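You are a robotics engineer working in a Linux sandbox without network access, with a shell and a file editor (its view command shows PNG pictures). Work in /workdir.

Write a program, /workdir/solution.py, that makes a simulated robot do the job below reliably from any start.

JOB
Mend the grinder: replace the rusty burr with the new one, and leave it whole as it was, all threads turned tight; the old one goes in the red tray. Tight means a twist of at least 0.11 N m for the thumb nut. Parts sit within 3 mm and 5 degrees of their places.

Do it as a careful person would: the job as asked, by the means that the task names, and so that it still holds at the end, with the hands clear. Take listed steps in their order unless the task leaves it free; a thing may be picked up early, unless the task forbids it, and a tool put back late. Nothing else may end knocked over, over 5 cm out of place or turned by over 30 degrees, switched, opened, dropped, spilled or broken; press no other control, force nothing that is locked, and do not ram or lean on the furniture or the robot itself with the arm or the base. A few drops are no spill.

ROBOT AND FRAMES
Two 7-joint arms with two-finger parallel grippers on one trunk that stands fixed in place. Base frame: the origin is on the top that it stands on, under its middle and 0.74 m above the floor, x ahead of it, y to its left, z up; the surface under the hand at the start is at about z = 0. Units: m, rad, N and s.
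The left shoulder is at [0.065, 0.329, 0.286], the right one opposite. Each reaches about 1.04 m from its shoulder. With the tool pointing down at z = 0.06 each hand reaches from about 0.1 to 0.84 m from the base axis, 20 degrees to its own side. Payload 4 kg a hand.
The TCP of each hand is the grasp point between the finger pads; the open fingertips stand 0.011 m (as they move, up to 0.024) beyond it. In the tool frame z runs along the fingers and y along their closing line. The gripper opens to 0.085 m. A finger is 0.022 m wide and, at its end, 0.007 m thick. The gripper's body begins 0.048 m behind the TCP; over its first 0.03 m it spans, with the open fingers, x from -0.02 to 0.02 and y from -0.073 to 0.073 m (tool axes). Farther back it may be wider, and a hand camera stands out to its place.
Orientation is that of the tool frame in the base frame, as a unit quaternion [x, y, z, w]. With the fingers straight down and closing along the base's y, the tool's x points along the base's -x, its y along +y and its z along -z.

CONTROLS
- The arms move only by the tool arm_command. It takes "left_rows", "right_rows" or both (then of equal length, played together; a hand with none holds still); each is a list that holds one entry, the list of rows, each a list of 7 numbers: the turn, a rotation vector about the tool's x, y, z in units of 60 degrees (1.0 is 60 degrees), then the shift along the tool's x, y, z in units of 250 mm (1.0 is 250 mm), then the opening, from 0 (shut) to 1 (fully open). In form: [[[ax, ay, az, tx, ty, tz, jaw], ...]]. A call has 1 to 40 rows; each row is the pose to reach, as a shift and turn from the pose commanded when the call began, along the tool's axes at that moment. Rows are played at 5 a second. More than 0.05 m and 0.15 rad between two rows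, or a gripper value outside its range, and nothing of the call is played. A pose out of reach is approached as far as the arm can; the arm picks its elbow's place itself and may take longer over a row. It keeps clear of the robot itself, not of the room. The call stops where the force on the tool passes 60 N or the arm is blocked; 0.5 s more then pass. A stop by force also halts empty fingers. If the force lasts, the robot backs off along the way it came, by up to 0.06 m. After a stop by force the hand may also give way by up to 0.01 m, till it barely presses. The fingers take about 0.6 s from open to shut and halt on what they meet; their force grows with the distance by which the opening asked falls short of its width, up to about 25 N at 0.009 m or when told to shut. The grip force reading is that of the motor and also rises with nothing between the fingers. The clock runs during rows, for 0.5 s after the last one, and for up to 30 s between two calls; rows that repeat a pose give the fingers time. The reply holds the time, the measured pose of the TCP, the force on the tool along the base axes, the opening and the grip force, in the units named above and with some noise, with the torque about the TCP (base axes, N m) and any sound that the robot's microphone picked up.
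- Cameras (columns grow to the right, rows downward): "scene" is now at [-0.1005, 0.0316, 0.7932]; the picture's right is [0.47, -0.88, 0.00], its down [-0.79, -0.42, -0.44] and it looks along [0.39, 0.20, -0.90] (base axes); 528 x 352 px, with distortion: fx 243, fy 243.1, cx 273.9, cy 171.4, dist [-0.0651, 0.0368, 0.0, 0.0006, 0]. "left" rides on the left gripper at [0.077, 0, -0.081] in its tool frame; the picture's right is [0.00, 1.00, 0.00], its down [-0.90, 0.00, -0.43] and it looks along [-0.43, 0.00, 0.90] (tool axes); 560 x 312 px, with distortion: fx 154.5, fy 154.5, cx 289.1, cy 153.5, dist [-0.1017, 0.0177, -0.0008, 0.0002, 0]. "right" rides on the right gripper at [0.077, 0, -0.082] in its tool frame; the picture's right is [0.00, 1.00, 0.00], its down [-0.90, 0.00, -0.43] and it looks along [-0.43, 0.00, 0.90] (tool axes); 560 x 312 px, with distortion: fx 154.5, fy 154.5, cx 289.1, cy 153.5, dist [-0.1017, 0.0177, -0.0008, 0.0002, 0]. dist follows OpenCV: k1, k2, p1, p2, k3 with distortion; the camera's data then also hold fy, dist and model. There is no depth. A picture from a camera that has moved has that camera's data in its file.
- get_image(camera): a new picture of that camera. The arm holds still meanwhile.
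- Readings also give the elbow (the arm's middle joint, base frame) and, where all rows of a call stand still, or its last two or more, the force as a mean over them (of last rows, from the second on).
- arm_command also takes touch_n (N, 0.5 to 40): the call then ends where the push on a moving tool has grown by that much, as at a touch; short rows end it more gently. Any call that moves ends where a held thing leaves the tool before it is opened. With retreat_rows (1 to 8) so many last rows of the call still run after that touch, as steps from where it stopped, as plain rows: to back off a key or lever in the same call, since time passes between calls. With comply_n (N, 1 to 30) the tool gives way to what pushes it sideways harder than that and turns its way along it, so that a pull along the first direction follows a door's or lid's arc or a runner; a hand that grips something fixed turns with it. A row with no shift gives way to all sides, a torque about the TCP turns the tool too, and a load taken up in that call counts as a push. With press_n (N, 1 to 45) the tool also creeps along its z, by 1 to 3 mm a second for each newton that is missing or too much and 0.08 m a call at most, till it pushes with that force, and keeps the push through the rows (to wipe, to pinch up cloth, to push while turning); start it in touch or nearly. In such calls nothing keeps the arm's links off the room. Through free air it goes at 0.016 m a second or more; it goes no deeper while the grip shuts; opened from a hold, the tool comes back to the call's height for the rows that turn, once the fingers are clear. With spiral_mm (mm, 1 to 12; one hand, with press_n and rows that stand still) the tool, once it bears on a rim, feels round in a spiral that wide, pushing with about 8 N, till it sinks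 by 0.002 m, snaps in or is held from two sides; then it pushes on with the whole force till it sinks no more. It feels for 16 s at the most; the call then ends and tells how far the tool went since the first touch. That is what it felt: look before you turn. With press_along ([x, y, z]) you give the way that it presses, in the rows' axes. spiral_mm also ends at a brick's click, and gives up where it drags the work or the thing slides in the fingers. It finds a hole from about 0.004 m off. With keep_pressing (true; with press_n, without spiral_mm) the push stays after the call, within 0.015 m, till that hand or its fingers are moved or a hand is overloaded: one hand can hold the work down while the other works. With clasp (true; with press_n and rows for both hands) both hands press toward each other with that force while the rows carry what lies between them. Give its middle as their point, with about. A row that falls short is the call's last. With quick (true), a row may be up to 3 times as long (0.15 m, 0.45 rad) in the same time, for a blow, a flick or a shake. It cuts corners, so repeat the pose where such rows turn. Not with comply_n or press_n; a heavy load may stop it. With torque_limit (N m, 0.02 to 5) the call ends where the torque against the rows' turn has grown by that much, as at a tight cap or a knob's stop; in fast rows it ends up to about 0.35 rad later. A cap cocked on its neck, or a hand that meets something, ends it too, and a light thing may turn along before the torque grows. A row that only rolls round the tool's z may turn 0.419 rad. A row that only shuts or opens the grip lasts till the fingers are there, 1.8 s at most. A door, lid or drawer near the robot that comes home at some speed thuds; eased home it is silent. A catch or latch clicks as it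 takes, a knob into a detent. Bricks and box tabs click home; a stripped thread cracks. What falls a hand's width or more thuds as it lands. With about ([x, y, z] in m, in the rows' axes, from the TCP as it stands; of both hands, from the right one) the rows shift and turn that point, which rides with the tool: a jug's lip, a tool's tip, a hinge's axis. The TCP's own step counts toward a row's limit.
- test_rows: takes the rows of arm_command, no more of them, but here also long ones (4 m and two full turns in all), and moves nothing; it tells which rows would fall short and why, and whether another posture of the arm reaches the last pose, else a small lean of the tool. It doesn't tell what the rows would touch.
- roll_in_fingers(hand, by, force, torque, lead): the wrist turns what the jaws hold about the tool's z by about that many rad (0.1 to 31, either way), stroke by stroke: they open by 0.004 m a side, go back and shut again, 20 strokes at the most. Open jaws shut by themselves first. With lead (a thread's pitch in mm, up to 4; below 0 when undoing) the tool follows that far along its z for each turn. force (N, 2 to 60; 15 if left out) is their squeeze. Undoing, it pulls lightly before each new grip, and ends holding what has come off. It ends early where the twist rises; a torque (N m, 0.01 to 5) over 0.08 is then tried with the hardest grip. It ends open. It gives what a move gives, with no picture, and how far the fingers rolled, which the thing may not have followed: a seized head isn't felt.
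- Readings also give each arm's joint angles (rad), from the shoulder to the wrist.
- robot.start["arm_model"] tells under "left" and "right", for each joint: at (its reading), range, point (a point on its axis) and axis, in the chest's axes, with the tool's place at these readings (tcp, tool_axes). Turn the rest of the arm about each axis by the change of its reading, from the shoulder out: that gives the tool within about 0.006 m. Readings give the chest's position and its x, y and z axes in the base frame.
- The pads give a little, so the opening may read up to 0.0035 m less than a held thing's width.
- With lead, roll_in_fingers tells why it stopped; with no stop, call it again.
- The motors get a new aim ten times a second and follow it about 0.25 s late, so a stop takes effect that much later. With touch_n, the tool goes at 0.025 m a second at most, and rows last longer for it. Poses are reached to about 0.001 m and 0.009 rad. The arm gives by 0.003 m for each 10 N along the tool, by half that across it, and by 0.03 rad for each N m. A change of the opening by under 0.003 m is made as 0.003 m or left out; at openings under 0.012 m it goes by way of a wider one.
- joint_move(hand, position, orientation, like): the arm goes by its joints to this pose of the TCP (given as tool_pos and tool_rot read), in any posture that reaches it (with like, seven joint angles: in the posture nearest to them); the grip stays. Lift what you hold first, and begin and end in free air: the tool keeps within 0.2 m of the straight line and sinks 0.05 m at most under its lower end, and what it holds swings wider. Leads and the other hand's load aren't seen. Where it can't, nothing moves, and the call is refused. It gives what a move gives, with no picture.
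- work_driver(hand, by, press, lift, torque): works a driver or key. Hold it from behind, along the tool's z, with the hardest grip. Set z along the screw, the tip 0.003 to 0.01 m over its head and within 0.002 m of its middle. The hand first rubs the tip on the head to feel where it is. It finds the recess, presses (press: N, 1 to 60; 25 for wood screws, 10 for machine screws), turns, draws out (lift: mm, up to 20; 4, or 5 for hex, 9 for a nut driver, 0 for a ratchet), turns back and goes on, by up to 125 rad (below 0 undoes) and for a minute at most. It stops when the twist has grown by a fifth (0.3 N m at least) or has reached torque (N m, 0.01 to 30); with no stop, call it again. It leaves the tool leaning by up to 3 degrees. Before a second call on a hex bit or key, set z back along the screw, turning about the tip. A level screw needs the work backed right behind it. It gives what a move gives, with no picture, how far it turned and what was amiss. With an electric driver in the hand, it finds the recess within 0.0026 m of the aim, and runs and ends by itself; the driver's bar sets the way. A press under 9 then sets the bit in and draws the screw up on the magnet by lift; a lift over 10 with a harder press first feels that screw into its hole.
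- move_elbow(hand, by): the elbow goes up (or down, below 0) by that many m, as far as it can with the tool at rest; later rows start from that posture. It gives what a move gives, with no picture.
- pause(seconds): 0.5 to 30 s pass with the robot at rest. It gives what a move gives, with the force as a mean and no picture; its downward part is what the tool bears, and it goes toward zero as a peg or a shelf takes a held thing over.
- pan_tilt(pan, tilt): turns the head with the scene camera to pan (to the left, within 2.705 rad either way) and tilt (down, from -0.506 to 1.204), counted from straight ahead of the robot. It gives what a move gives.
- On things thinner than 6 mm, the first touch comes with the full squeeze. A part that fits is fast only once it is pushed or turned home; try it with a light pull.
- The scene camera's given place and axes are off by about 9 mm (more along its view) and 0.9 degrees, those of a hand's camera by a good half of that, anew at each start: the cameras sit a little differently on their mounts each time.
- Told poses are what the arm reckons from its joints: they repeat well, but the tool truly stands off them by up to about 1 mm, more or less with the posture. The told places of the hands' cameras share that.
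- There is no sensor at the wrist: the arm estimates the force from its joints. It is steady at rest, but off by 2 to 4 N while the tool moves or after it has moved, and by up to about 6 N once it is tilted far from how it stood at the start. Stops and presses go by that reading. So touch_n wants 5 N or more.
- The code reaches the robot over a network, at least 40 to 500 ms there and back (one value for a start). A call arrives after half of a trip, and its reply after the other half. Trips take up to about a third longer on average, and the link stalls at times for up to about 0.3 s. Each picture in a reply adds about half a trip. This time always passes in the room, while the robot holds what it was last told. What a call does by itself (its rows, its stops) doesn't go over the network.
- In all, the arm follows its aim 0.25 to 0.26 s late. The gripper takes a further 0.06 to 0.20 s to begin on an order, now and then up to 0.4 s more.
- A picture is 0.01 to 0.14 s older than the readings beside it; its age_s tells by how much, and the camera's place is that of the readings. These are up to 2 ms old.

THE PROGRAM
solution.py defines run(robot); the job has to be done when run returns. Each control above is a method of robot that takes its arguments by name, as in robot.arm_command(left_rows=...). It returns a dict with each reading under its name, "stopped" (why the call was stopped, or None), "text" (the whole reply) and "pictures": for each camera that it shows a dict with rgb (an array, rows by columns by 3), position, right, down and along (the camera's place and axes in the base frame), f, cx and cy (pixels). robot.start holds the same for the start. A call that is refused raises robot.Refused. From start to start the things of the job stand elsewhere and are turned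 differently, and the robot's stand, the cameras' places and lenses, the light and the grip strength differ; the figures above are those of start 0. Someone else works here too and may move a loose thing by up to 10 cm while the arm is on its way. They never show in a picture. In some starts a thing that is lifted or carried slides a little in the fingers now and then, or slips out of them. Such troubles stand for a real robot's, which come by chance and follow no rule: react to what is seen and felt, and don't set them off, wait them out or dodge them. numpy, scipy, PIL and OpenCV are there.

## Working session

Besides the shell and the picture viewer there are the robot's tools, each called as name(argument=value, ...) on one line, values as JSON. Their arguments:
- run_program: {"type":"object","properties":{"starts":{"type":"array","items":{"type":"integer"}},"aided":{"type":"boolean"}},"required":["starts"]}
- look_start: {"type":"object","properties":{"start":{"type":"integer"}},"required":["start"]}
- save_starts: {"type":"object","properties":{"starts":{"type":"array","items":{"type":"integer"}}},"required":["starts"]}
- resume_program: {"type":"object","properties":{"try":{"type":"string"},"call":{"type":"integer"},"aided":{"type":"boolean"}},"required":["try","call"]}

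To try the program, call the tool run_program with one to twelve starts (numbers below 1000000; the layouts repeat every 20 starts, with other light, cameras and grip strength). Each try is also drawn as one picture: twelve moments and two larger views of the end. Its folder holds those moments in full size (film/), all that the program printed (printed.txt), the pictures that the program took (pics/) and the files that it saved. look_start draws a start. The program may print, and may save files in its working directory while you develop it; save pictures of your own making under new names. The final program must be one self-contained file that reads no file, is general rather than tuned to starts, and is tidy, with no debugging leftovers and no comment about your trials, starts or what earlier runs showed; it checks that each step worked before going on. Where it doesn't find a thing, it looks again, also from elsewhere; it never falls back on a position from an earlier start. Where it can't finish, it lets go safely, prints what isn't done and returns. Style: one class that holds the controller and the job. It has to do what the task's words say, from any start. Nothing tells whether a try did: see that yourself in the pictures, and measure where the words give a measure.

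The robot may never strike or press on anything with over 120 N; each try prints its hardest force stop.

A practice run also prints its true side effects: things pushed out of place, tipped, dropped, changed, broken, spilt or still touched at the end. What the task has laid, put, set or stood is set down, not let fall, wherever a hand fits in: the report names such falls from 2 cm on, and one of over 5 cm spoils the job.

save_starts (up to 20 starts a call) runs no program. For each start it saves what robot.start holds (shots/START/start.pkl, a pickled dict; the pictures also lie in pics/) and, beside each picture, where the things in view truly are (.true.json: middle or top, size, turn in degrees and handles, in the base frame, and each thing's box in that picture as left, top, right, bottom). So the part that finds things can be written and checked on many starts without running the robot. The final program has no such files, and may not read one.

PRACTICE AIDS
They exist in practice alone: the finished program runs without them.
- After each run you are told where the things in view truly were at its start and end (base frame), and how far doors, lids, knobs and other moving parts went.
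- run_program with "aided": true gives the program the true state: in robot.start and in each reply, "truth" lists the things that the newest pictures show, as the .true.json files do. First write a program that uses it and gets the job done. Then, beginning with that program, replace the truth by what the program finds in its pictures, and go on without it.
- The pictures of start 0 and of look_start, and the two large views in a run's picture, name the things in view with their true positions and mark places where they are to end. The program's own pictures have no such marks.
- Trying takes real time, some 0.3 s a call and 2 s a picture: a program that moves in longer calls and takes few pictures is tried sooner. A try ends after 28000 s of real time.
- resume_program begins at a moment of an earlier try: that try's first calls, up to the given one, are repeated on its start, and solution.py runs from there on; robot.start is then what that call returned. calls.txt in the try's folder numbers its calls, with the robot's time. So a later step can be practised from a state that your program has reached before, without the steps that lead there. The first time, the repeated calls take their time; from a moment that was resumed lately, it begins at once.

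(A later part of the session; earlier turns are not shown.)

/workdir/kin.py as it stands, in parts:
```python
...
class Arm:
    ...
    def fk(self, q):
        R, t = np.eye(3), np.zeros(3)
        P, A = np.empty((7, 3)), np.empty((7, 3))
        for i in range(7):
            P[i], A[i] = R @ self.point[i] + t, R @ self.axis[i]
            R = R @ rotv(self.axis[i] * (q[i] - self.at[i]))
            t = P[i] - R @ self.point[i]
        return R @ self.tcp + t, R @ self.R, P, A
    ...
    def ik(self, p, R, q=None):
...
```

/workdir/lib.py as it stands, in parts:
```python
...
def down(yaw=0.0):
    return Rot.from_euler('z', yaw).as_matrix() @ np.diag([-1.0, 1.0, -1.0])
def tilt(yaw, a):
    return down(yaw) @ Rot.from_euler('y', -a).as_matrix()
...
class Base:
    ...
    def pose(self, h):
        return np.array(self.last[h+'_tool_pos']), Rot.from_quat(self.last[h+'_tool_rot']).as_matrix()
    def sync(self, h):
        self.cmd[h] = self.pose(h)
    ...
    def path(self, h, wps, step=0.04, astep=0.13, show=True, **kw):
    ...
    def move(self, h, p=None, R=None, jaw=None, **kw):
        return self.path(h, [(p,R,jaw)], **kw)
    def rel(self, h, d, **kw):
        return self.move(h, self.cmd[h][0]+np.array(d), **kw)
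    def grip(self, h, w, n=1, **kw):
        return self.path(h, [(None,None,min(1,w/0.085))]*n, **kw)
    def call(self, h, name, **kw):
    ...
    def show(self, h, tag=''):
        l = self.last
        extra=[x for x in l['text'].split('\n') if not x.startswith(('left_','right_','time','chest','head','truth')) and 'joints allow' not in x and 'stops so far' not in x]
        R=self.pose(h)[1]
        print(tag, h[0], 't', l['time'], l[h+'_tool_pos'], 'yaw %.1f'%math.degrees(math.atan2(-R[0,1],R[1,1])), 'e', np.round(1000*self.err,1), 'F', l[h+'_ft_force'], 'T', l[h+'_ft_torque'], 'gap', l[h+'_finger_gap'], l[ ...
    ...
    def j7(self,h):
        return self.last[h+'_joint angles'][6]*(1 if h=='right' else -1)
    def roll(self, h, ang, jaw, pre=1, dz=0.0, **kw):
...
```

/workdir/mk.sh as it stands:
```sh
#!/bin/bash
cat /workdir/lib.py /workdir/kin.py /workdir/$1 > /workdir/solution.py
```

View /workdir/pics/m2.png

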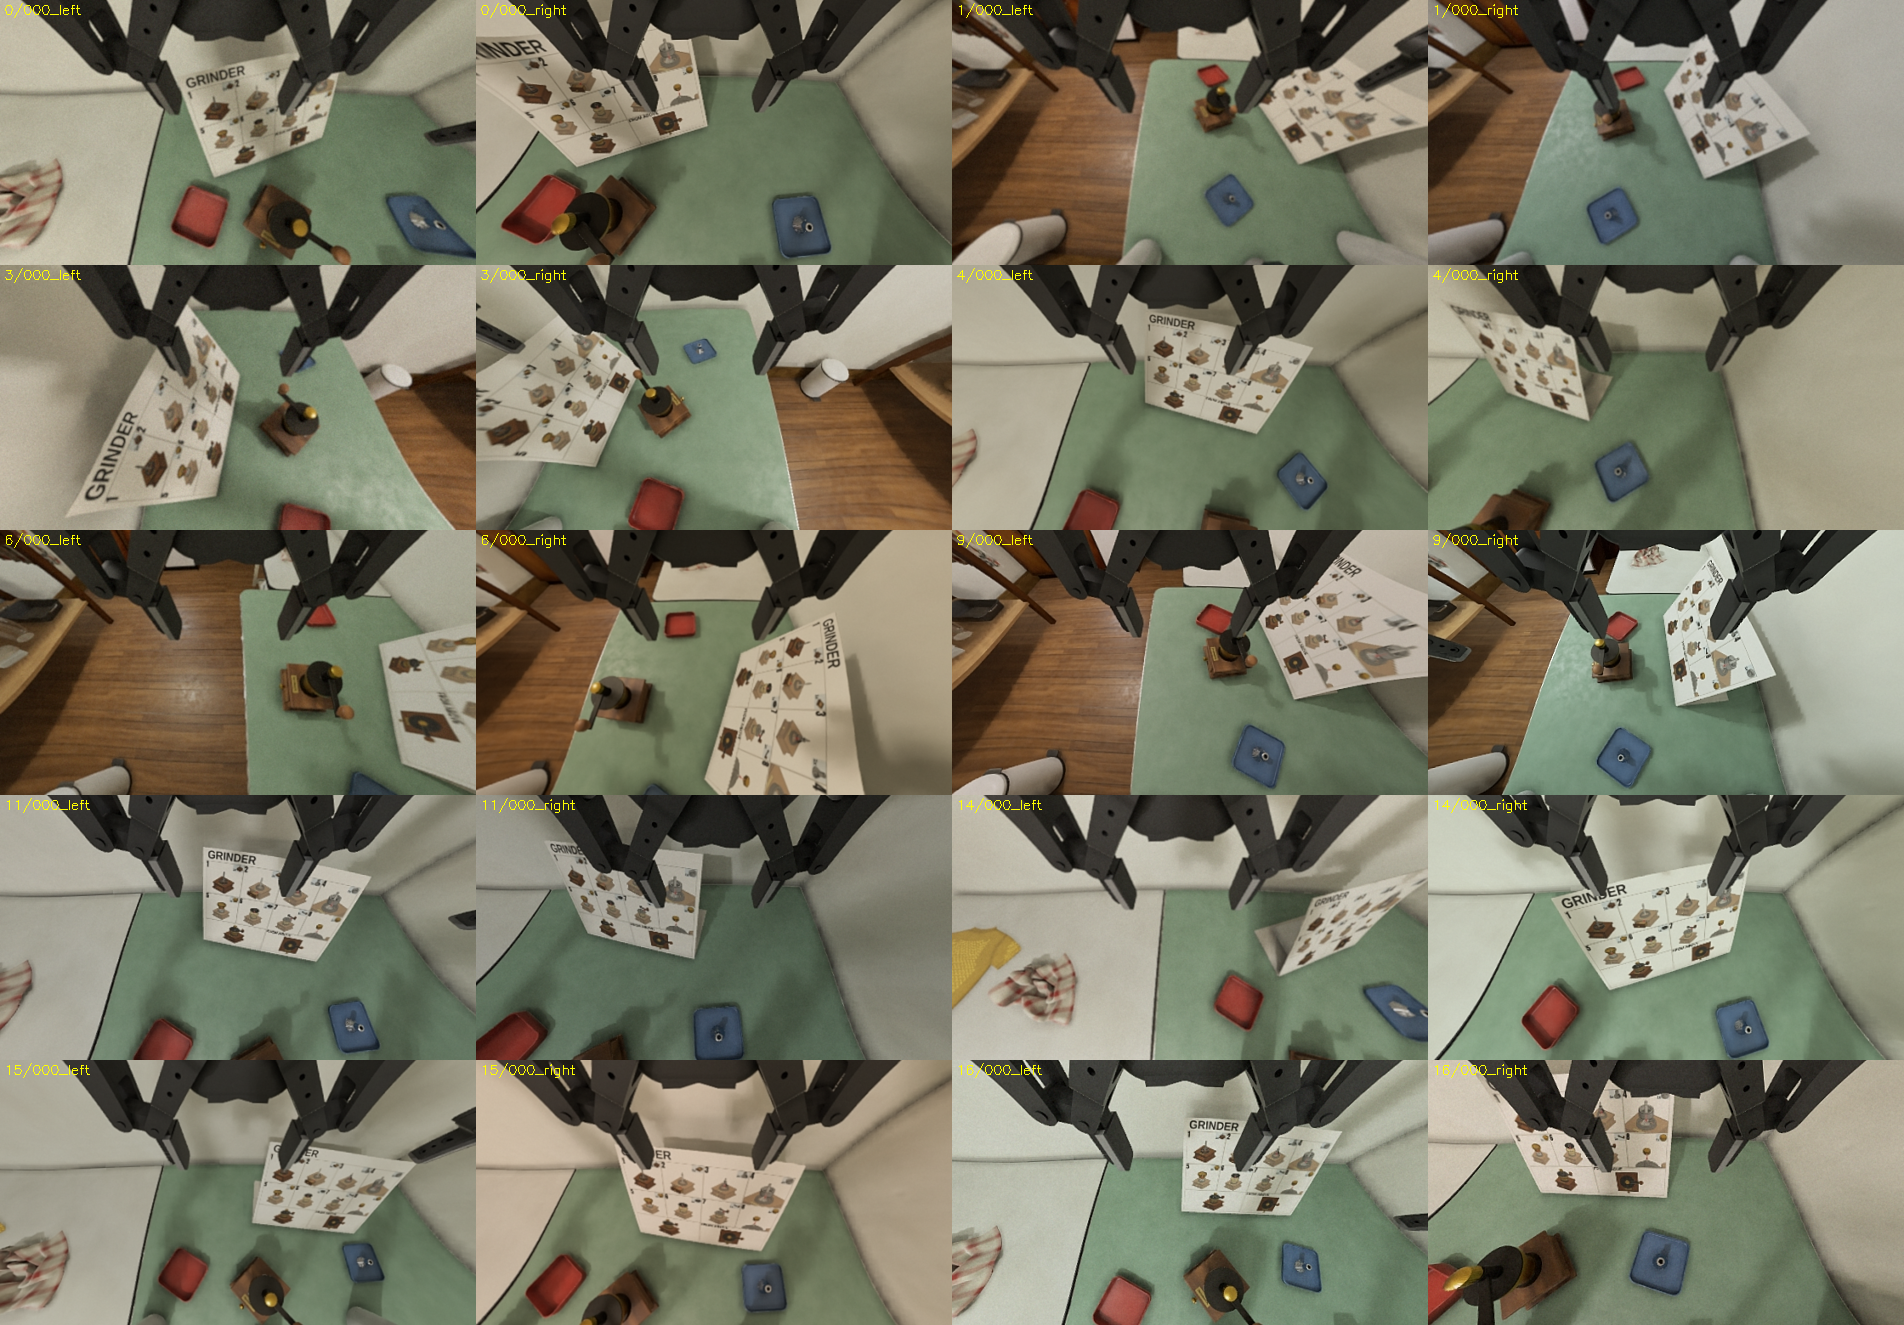

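```bash
cd /workdir; cat > e10.py <<'EOF'

def run(robot):
    b = Base(robot)
    h='right'
    T={t['name']:t for t in robot.start['truth']}
    g = np.array(T['coffee grinder']['centre'])*[1,1,0]; gy=math.radians(T['coffee grinder']['yaw'])
    var = 0 if abs(g[0]-0.249)<0.002 else (1 if abs(g[0]-0.348)<0.002 else 2)
    Z=lambda z: np.array([0,0,z])
    U=lambda y: np.array([math.cos(y),math.sin(y),0])
    A=Arm(robot.start,'right'); L=Arm(robot.start,'left')
    def jm(p,R): b.jm(h,p,R,like=[float(x) for x in A.ik(p,R)])
    def truth(*names):
        r=robot.get_image(camera=h); o=None
        for t in r['truth']:
            if any(n in t['name'] for n in names):
                print('   T',t['name'],t['centre'],t['yaw'],t['tilt'],t['foot_top_z']); o=t
        return o
    q=np.array(robot.start['left_joint angles']); q[[1,3,4,5]]=[0,0.6,0,1.2]
    p,R,_,_=L.fk(q); b.jm('left',p,R,like=[float(x) for x in q])
    az=math.atan2(g[1]+0.329,g[0]-0.065); Y=lambda j: az-math.pi+j
    b.move(h,g+Z(0.34),down(0),0.04/0.085)
    jm(g+Z(0.32),down(0)); truth()
    b.roll(h,Y(2.1)+(0 if Y(2.1)>-math.pi else 0),0.04/0.085)
    for j,kind in ((2.1,'top'),(2.1,'axis'),(0.0,'axis'),(0,'top'),(0,'tilt'),(-2.1,'top'),(-2.1,'tilt'),(-2.1,'axis')):
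        y=Y(j)
        if kind=='top': b.move(h,g+0.077*U(y)+Z(0.215),down(y))
        if kind=='axis': b.move(h,g+Z(0.23),down(y))
        if kind=='tilt': b.move(h,g+0.027*U(y)+Z(0.22),tilt(y,-math.radians(30)))
        truth()
    def fine(p,R=None,**kw):
        R0=b.cmd[h][1]; b.sync(h); b.cmd[h]=(b.cmd[h][0],R0)
        return b.move(h,p,R,**kw)
    jm(g+Z(0.21),down(Y(-2.3)))
    b.move(h,g+Z(0.19)); fine(g+Z(0.175))
    b.roll(h,-0.55,0.038/0.085)
    b.grip(h,0)
    for k in range(4):
        b.roll(h,0.05,0,pre=0); b.call(h,'pause',seconds=0.5)
    b.roll(h,5.6,0,pre=0,dz=0.0009); truth('nut','grinder')
    print('retighten')
    b.roll(h,-4.9,0,pre=0,dz=-0.0009,torque_limit=(0.1,0.15,0.2)[var]); truth('nut','grinder')
    if not b.last['stopped']:
      for k in range(9):
        b.roll(h,-0.12,0,pre=0,torque_limit=0.3); s=b.last['stopped']; b.call(h,'pause',seconds=0.5)
        if s: break
      truth('nut','grinder','crank')
    b.grip(h,0.038); b.move(h,g+Z(0.2)); jm(g+Z(0.2),down(Y(-2.3))); b.move(h,g+Z(0.19)); fine(g+Z(0.175)); b.roll(h,-0.55,0.038/0.085)
    for k in range(9):
        b.grip(h,0)
        b.roll(h,5.8,0,pre=0,dz=0.0009)
        if k>=5:
            b.rel(h,Z(0.0025)); truth('nut','grinder')
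            if b.err[2]>-0.0012: break
            b.rel(h,Z(-0.0025))
        b.roll(h,-5.8,0.038/0.085)
    b.rel(h,Z(0.04)); truth('nut','grinder','crank')
    y=Y(2.0); sn=g+[0.0,0.17,0]
    b.move(h,sn+Z(0.22),down(y)); jm(sn+Z(0.2),down(y)); b.move(h,sn+Z(0.034)); b.move(h,sn+Z(0.022),touch_n=5); b.grip(h,0.04); b.rel(h,Z(0.07)); truth('nut')
    b.move(h,sn+0.077*U(y)+Z(0.10)); truth('nut'); b.rel(h,Z(0.12))
    u=U(gy); R=down(gy)
    b.move(h,g+0.077*u+Z(0.215),R); truth('crank')
    b.move(h,g+Z(0.215)); b.move(h,g+Z(0.18)); fine(g+Z(0.162)); b.grip(h,0); b.rel(h,Z(0.016),step=0.008); b.rel(h,Z(0.04))
    sk=g+[0.13,0.15,0] if var!=1 else g+[-0.12,0.2,0]
    Rk=down(Y(3.0)-2*math.pi*0) ; yk=Y(2.2); Rk=down(yk)
    sk=g+[-0.03,0.33,0] if False else sk
    if var!=1: yk=-math.pi/2*0+Y(2.2); 
    sk=g+[0.15,-0.06,0] if var!=1 else g+[-0.13,0.1,0]
    Rk=R; yk=gy
    b.move(h,sk+Z(0.22),Rk); b.move(h,sk+Z(0.05)); b.move(h,sk+Z(0.02),touch_n=5); truth('crank'); b.grip(h,0.04); b.rel(h,Z(0.07))
    b.move(h,sk+0.077*U(yk)+Z(0.11)); t=truth('crank')
    ky=math.radians(t['yaw']); c=np.array(t['centre'])*[1,1,0]-0.0425*U(ky)
    b.move(h,c+Z(0.07),down(ky)); b.move(h,c+Z(0.045)); fine(c+Z(0.0262)); b.grip(h,0); b.move(h,c+Z(0.215),step=0.03)
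    b.move(h,g+0.077*u+Z(0.215),R); truth('crank')
    R=down(gy+math.radians((0,2,4)[var]))
    off=np.array([0.001,0.001,0])
    b.move(h,g+off+Z(0.205),R); b.move(h,g+off+Z(0.192)); fine(g+off+Z(0.159),touch_n=6)
    for k in range(3):
        if b.pose(h)[0][2]<0.164: break
        r=b.path(h,[(None,None,None)]*2,press_n=8,spiral_mm=3,show=False) if False else None
        b.last=robot.arm_command(right_rows=[[[0,0,0,0,0,0,0]]*2],press_n=8,spiral_mm=3); b.sync(h); b.show(h,'spiral'); print(b.last['stopped'],[l for l in b.last['text'].split('\n') if 'spiral' in l or 'touch' in l])
        truth('crank','grinder')
    b.grip(h,0.04); b.move(h,b.cmd[h][0]*[1,1,0]+Z(0.22)); truth('crank','grinder')
    b.move(h,sn+0.077*U(y)+Z(0.22),down(y)); b.move(h,sn+0.077*U(y)+Z(0.10)); t=truth('nut'); c=np.array(t['centre'])*[1,1,0]
    b.move(h,c+Z(0.07)); b.move(h,c+Z(0.045)); fine(c+Z(0.027)); b.grip(h,0); b.move(h,c+Z(0.215),step=0.03)
    jm(g+Z(0.215),down(Y(2.3))); b.roll(h,0.55,0,pre=0)
    off=np.array([(0,0.001,0.002)[var],0,0])
    b.move(h,g+off+Z(0.195)); fine(g+off+Z(0.172),touch_n=6); truth('nut','crank')
    if b.pose(h)[0][2]>0.1835:
        b.last=robot.arm_command(right_rows=[[[0,0,0,0,0,0,0]]*2],press_n=8,spiral_mm=3); b.sync(h); b.show(h,'spiral'); truth('nut')
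    for k in range(9):
        b.grip(h,0)
        try: b.roll(h,-5.8,0,pre=0,dz=-0.0009,torque_limit=(0.12,0.18,0.25)[var])
        except Exception as e: print(e)
        s=b.last['stopped']
        truth('nut','crank','grinder')
        if s:
            print(s); b.call(h,'pause',seconds=0.5); 
            if k>=4: break
        b.grip(h,0.038)
        b.roll(h,(2.3-b.j7(h))*1.2,0.038/0.085,pre=0)
    b.grip(h,0.038); b.roll(h,(0-b.j7(h))*1.2,0.038/0.085,pre=0)
    b.call(h,'roll_in_fingers',hand=h,by=1.0,torque=0.16,lead=1.0,force=25); print(b.last['text'][-500:]); truth('nut','crank','grinder')
    b.rel(h,Z(0.08))
EOF
./mk.sh e10.py
```

```text
(no output)
```

run_program(starts=[22,30,25], aided=true)

```text
start 22: the program ran to its end; ended at 350 s after 173 calls; force stops 0; side effects: none; picture: runs/016_start22/film.png
truly, at the start (base frame, m): coffee grinder middle [0.249, -0.029, 0.079], turned -113.0 degrees; grounds drawer middle [0.23, -0.021, 0.031], turned -113.0 degrees; new burr middle [0.325, -0.266, 0.022], turned -6.0 degrees; mill hopper middle [0.249, -0.029, 0.097], turned -113.0 degrees; hopper cover middle [0.249, -0.029, 0.125], turned -113.0 degrees; mill crank middle [0.232, -0.068, 0.153], turned -113.0 degrees; thumb nut middle [0.249, -0.029, 0.157], turned -113.0 degrees; scrap tray top [0.33, 0.306, 0.004], turned -112.0 degrees; mill leaflet middle [0.581, 0.087, 0.133], turned -91.0 degrees; spares tray middle [0.325, -0.266, 0.006], turned -96.0 degrees; red tray middle [0.33, 0.306, 0.013], turned -112.0 degrees
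truly, at the end (base frame, m): coffee grinder middle [0.25, -0.029, 0.079], turned -112.0 degrees; grounds drawer middle [0.231, -0.021, 0.031], turned -112.0 degrees; new burr middle [0.325, -0.266, 0.022], turned -6.0 degrees; mill hopper middle [0.249, -0.029, 0.097], turned -112.0 degrees; hopper cover middle [0.249, -0.029, 0.125], turned -112.0 degrees; mill crank middle [0.233, -0.07, 0.149], turned -112.0 degrees; thumb nut middle [0.25, -0.029, 0.161], turned 93.0 degrees; scrap tray top [0.33, 0.306, 0.004], turned -112.0 degrees; spares tray middle [0.325, -0.266, 0.006], turned -96.0 degrees; mill leaflet middle [0.581, 0.087, 0.133], turned -91.0 degrees; red tray middle [0.33, 0.306, 0.013], turned -112.0 degrees
5, -0.0287, 0.1791] yaw -149.8 e [ 0.   0.  -0.2] F [-0.5, -0.9, 0.3] T [0.24, 0.07, -0.06] gap 0.0384 0.2   
roll j7 1.67 r t 331.2 [0.2503, -0.0283, 0.1789] yaw 29.4 e [ 0.3  0.4 -0.4] F [-1.3, 0.3, 0.3] T [0.02, -0.15, -0.06] gap 0.0384 0.0   [0.103, 0.888, -1.581, 1.957, 0.913, 1.33, 1.672]
 r t 332.7 [0.2506, -0.0286, 0.1798] yaw 29.1 e [0.6 0.1 0.5] F [-0.3, -1.7, 2.5] T [0.13, -0.17, -0.16] gap 0.026 38.8   
roll j7 1.26 r t 334.5 [0.251, -0.0292, 0.1799] yaw -16.1 e [ 1.  -0.5  1.5] F [-0.4, -2.9, -0.2] T [0.4, -0.05, -0.09] gap 0.026 38.6 STOP ['stopped in row 3 (right hand): the torque grew by the amount asked; the commanded pose is now the measured one'] [0.183, 0.539, -1.152, 1.962, 0.569, 1.019, 1.262]
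   T coffee grinder [0.25, -0.029, 0.079] -112.0 0 [0.0, 0.159]
   T mill crank [0.233, -0.07, 0.149] -112.0 8 [0.124, 0.173]
   T thumb nut [0.25, -0.029, 0.161] 150.0 0 [0.151, 0.17]
stopped in row 3 (right hand): the torque grew by the amount asked; the commanded pose is now the measured one
pause r t 336.7 [0.251, -0.0292, 0.1799] yaw -16.0 e [0. 0. 0.] F [-1.0, -2.6, -0.2] T [0.42, -0.03, -0.08] gap 0.026 38.9   
 r t 338.5 [0.251, -0.0293, 0.1798] yaw -16.0 e [ 0.  -0.1 -0.1] F [-1.2, -2.5, -0.4] T [0.37, -0.05, -0.07] gap 0.0384 0.0   
roll j7 0.38 r t 340.5 [0.25, -0.0295, 0.1794] yaw -103.1 e [-1.  -0.3 -0.5] F [-0.3, -1.6, 1.2] T [0.26, 0.07, -0.12] gap 0.0384 0.0   [1.011, 0.276, 0.03, 1.99, -0.033, 0.878, 0.38]
roll_in_fingers r t 347.2 [0.2502, -0.0289, 0.1797] yaw -160.1 e [-0.8  0.3 -0.2] F [0.3, 0.1, -0.4] T [0.04, 0.21, -0.03] gap 0.0391 0.2  ['fingers rolled: 0.995', 'strokes: 1'] [1.042, 0.276, 0.063, 1.991, -0.042, 0.876, -0.607]
-0.0289, 0.1797]
right_tool_rot: [0.985, 0.173, -0.006, -0.004]
right_ft_force: [0.3, 0.1, -0.4]
right_mean force: [0.33, 0.18, -0.29]
right_ft_torque: [0.04, 0.21, -0.03]
right_finger_gap: 0.0391
right_finger_force: 0.2
right_joint angles: [1.042, 0.276, 0.063, 1.991, -0.042, 0.876, -0.607]
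right_elbow: [0.123, -0.2329, 0.691]
chest position: [-0.0001, -0.0001, 0.2856]
chest axes: [[1.0, 0.0, 0.0], [0.0, 1.0, 0.0], [0.0, 0.0, 1.0]]
head pan, tilt: [0.127, 1.119]
fingers rolled: 0.995
strokes: 1
   T coffee grinder [0.25, -0.029, 0.079] -112.0 0 [0.0, 0.159]
   T mill crank [0.233, -0.07, 0.149] -112.0 8 [0.124, 0.173]
   T thumb nut [0.25, -0.029, 0.161] 93.0 0 [0.151, 0.17]
 r t 349.4 [0.2501, -0.0293, 0.2592] yaw -160.1 e [-0.1 -0.4 -0.5] F [1.3, -0.8, 0.5] T [0.16, 0.23, -0.13] gap 0.0391 0.1

start 30: the program crashed; ended at 82 s after 45 calls; force stops 1, the hardest at 60 N; side effects: none; picture: runs/016_start30/film.png
truly, at the start (base frame, m): coffee grinder middle [0.348, -0.088, 0.079], turned -114.0 degrees; grounds drawer middle [0.329, -0.08, 0.031], turned -114.0 degrees; new burr middle [0.309, -0.305, 0.022], turned 23.0 degrees; mill hopper middle [0.348, -0.088, 0.097], turned -114.0 degrees; hopper cover middle [0.348, -0.088, 0.125], turned -114.0 degrees; mill crank middle [0.331, -0.127, 0.153], turned -114.0 degrees; thumb nut middle [0.348, -0.088, 0.157], turned -114.0 degrees; scrap tray top [0.326, 0.28, 0.004], turned -78.0 degrees; spares tray middle [0.309, -0.305, 0.006], turned -67.0 degrees; mill leaflet middle [0.608, -0.021, 0.133], turned -82.0 degrees
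truly, at the end (base frame, m): coffee grinder middle [0.364, -0.086, 0.079], turned -126.0 degrees; grounds drawer middle [0.348, -0.074, 0.031], turned -126.0 degrees; new burr middle [0.309, -0.305, 0.022], turned 23.0 degrees; mill hopper middle [0.363, -0.086, 0.097], turned -127.0 degrees; hopper cover middle [0.363, -0.086, 0.125], turned -127.0 degrees; mill crank middle [0.335, -0.119, 0.152], turned -131.0 degrees; thumb nut middle [0.364, -0.086, 0.158], turned 29.0 degrees; scrap tray top [0.326, 0.28, 0.004], turned -78.0 degrees; mill leaflet middle [0.608, -0.021, 0.133], turned -82.0 degrees; spares tray middle [0.309, -0.305, 0.006], turned -67.0 degrees; red tray middle [0.326, 0.28, 0.013], turned -78.0 degrees
0.674, -1.258, 1.904, 0.712, 1.122, 1.705]
   T coffee grinder [0.348, -0.088, 0.079] -114.0 0 [0.0, 0.159]
   T thumb nut [0.348, -0.088, 0.158] -166.0 0 [0.149, 0.168]
 r t 62.7 [0.3482, -0.0883, 0.1758] yaw -0.7 e [0.1 0.  0. ] F [0.1, -1.1, -1.2] T [0.12, 0.05, 0.18] gap 0.0384 0.2   
 r t 63.8 [0.348, -0.0881, 0.2004] yaw -0.8 e [ 0.  -0.1  0.4] F [0.6, 0.4, -1.6] T [0.1, 0.35, 0.11] gap 0.0384 0.1   
jm roll r t 76.5 [0.3479, -0.0883, 0.1994] yaw 88.7 e [-0.1 -0.3 -0.6] F [1.0, 1.0, -0.8] T [-0.15, 0.21, 0.27] gap 0.0384 0.0   [0.675, 0.286, -0.019, 1.897, 0.002, 0.958, -2.29]
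 r t 77.6 [0.3483, -0.0879, 0.1904] yaw 88.7 e [0.3 0.1 0.4] F [0.9, 0.2, 0.0] T [-0.02, 0.17, 0.32] gap 0.0384 0.1   
 r t 78.8 [0.3555, -0.0868, 0.1862] yaw 88.4 e [ 7.5  1.2 11.2] F [7.0, -1.7, 18.9] T [-0.24, -0.49, 0.22] gap 0.0422 7.1   
roll j7 -2.67 r t 80.3 [0.3571, -0.0849, 0.1854] yaw 57.4 e [ 1.6  1.9 -0.8] F [9.3, 2.8, 17.7] T [-0.42, -0.84, 0.14] gap 0.0429 7.3   [1.016, 0.316, 0.412, 1.934, -0.152, 0.894, -2.67]
 r t 81.9 [0.3581, -0.0877, 0.1913] yaw 56.7 e [ 2.6 -0.9  5.1] F [-1.8, -0.3, 0.4] T [0.13, -0.2, 0.27] gap 0.0038 0.0 STOP ['stopped in row 1 (right hand): the force on the tool passed its limit at 60 N (the readings are from after the stop); the commande'] 
Traceback (most recent call last):
  File "solution.py", line 200, in run
    b.grip(h,0)
    ~~~~~~^^^^^
  File "solution.py", line 61, in grip
    return self.path(h, [(None,None,min(1,w/0.085))]*n, **kw)
           ~~~~~~~~~^^^^^^^^^^^^^^^^^^^^^^^^^^^^^^^^^^^^^^^^^
  File "solution.py", line 54, in path
    if 'out of reach' in self.last['text'] or (self.last['stopped'] and 'touch_n' not in kw): raise RuntimeError(self.last['text'][-400:])
                                                                                              ^^^^^^^^^^^^^^^^^^^^^^^^^^^^^^^^^^^^^^^^^^^^
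RuntimeError: right joints allow a turn about the tool's z of: [1.571, -6.283]
chest position: [0.0001, -0.0001, 0.2857]
chest axes: [[1.0, 0.0, 0.0], [0.0, 1.0, 0.0], [0.0, 0.0, 1.0]]
head pan, tilt: [-0.007, 1.025]
stops so far: 1, the hardest at 60 N
stopped in row 1 (right hand): the force on the tool passed its limit at 60 N (the readings are from after the stop); the commanded pose is now the measured one

start 25: the program ran to its end; ended at 379 s after 185 calls; force stops 0; side effects: none; picture: runs/016_start25/film.png
truly, at the start (base frame, m): coffee grinder middle [0.216, -0.001, 0.079], turned -63.0 degrees; grounds drawer middle [0.198, -0.01, 0.031], turned -63.0 degrees; new burr middle [0.245, -0.29, 0.022], turned 32.0 degrees; mill hopper middle [0.216, -0.001, 0.097], turned -63.0 degrees; hopper cover middle [0.216, -0.001, 0.125], turned -63.0 degrees; mill crank middle [0.235, -0.039, 0.153], turned -63.0 degrees; thumb nut middle [0.216, -0.001, 0.157], turned -63.0 degrees; scrap tray top [0.281, 0.295, 0.004], turned -66.0 degrees; mill leaflet middle [0.567, -0.054, 0.133], turned -102.0 degrees; spares tray middle [0.245, -0.29, 0.006], turned -58.0 degrees; red tray middle [0.281, 0.295, 0.013], turned -66.0 degrees
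truly, at the end (base frame, m): coffee grinder middle [0.214, 0.001, 0.079], turned -63.0 degrees; grounds drawer middle [0.196, -0.009, 0.031], turned -63.0 degrees; new burr middle [0.245, -0.29, 0.022], turned 32.0 degrees; mill hopper middle [0.215, 0.001, 0.097], turned -63.0 degrees; hopper cover middle [0.215, 0.0, 0.125], turned -63.0 degrees; mill crank middle [0.233, -0.037, 0.153], turned -64.0 degrees; thumb nut middle [0.214, 0.001, 0.157], turned 63.0 degrees; scrap tray top [0.281, 0.295, 0.004], turned -66.0 degrees; spares tray middle [0.245, -0.29, 0.006], turned -58.0 degrees; mill leaflet middle [0.567, -0.054, 0.133], turned -102.0 degrees; red tray middle [0.281, 0.295, 0.013], turned -66.0 degrees
.2] T [-0.2, 0.15, 0.13] gap 0.0384 0.1   
roll j7 1.40 r t 352.0 [0.2152, 0.0003, 0.1745] yaw 20.6 e [ 0.4 -0.5  0.6] F [-0.5, 0.3, 0.7] T [-0.09, -0.1, -0.03] gap 0.0384 0.1   [0.253, 0.901, -1.557, 1.937, 0.927, 1.337, 1.395]
 r t 353.3 [0.2152, 0.0007, 0.1745] yaw 20.6 e [ 0.4 -0.1  0.6] F [-0.5, 1.3, 0.2] T [-0.14, -0.09, -0.03] gap 0.0264 26.6   
roll j7 -0.71 r t 359.1 [0.2142, 0.0006, 0.1737] yaw -164.2 e [-0.6 -0.2  0.7] F [-1.7, 0.7, -0.2] T [-0.28, -0.13, 0.13] gap 0.026 26.2 STOP ['stopped in row 10 (right hand): the torque grew by the amount asked; the commanded pose is now the measured one'] [1.361, 0.311, 0.304, 1.974, -0.131, 0.883, -0.712]
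   T coffee grinder [0.214, 0.0, 0.079] -63.0 0 [0.0, 0.159]
   T mill crank [0.233, -0.037, 0.153] -64.0 0 [0.136, 0.17]
   T thumb nut [0.214, 0.0, 0.157] 90.0 0 [0.148, 0.167]
stopped in row 10 (right hand): the torque grew by the amount asked; the commanded pose is now the measured one
pause r t 360.8 [0.2142, 0.0006, 0.1737] yaw -164.2 e [0. 0. 0.] F [-0.4, 1.4, -0.2] T [-0.16, -0.12, 0.11] gap 0.026 26.3   
 r t 361.9 [0.2141, 0.0005, 0.1737] yaw -164.2 e [-0.1 -0.1  0. ] F [-0.3, 0.7, -0.4] T [-0.13, -0.07, 0.13] gap 0.0384 0.1   
roll j7 -0.16 r t 363.4 [0.2149, 0.0007, 0.1739] yaw -114.8 e [0.7 0.1 0.2] F [0.6, 1.0, 0.2] T [-0.37, 0.04, -0.02] gap 0.0384 0.0   [0.794, 0.342, -0.421, 1.955, 0.166, 0.883, -0.162]
roll_in_fingers r t 376.9 [0.2142, 0.0004, 0.1735] yaw -137.5 e [ 0.  -0.2 -0.2] F [0.0, 1.2, 1.0] T [-0.22, 0.12, 0.14] gap 0.0404 0.1 STOP ['fingers rolled: 0.297', 'strokes: 2', 'stopped: the twist at the wrist rose to the torque asked for'] [0.866, 0.328, -0.328, 1.963, 0.124, 0.873, -0.517]
-0.002]
right_ft_force: [0.0, 1.2, 1.0]
right_mean force: [0.02, 1.27, 0.97]
right_ft_torque: [-0.22, 0.12, 0.14]
right_finger_gap: 0.0404
right_finger_force: 0.1
right_joint angles: [0.866, 0.328, -0.328, 1.963, 0.124, 0.873, -0.517]
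right_elbow: [0.151, -0.2321, 0.6851]
chest position: [-0.0001, 0.0, 0.2859]
chest axes: [[1.0, 0.0, 0.0], [0.0, 1.0, 0.0], [0.0, 0.0, 1.0]]
head pan, tilt: [0.206, 1.134]
fingers rolled: 0.297
strokes: 2
stopped: the twist at the wrist rose to the torque asked for
   T coffee grinder [0.214, 0.001, 0.079] -63.0 0 [0.0, 0.159]
   T mill crank [0.233, -0.037, 0.153] -64.0 0 [0.136, 0.17]
   T thumb nut [0.214, 0.001, 0.157] 63.0 0 [0.148, 0.167]
 r t 378.8 [0.2148, -0.0001, 0.2536] yaw -137.5 e [ 0.6 -0.5  0.1] F [0.3, 0.6, 0.2] T [-0.21, 0.03, 0.0] gap 0.0404 0.0
```

```bash
cd /workdir; ls runs | tail -4
```

```text
015_start10
016_start22
016_start25
016_start30
```

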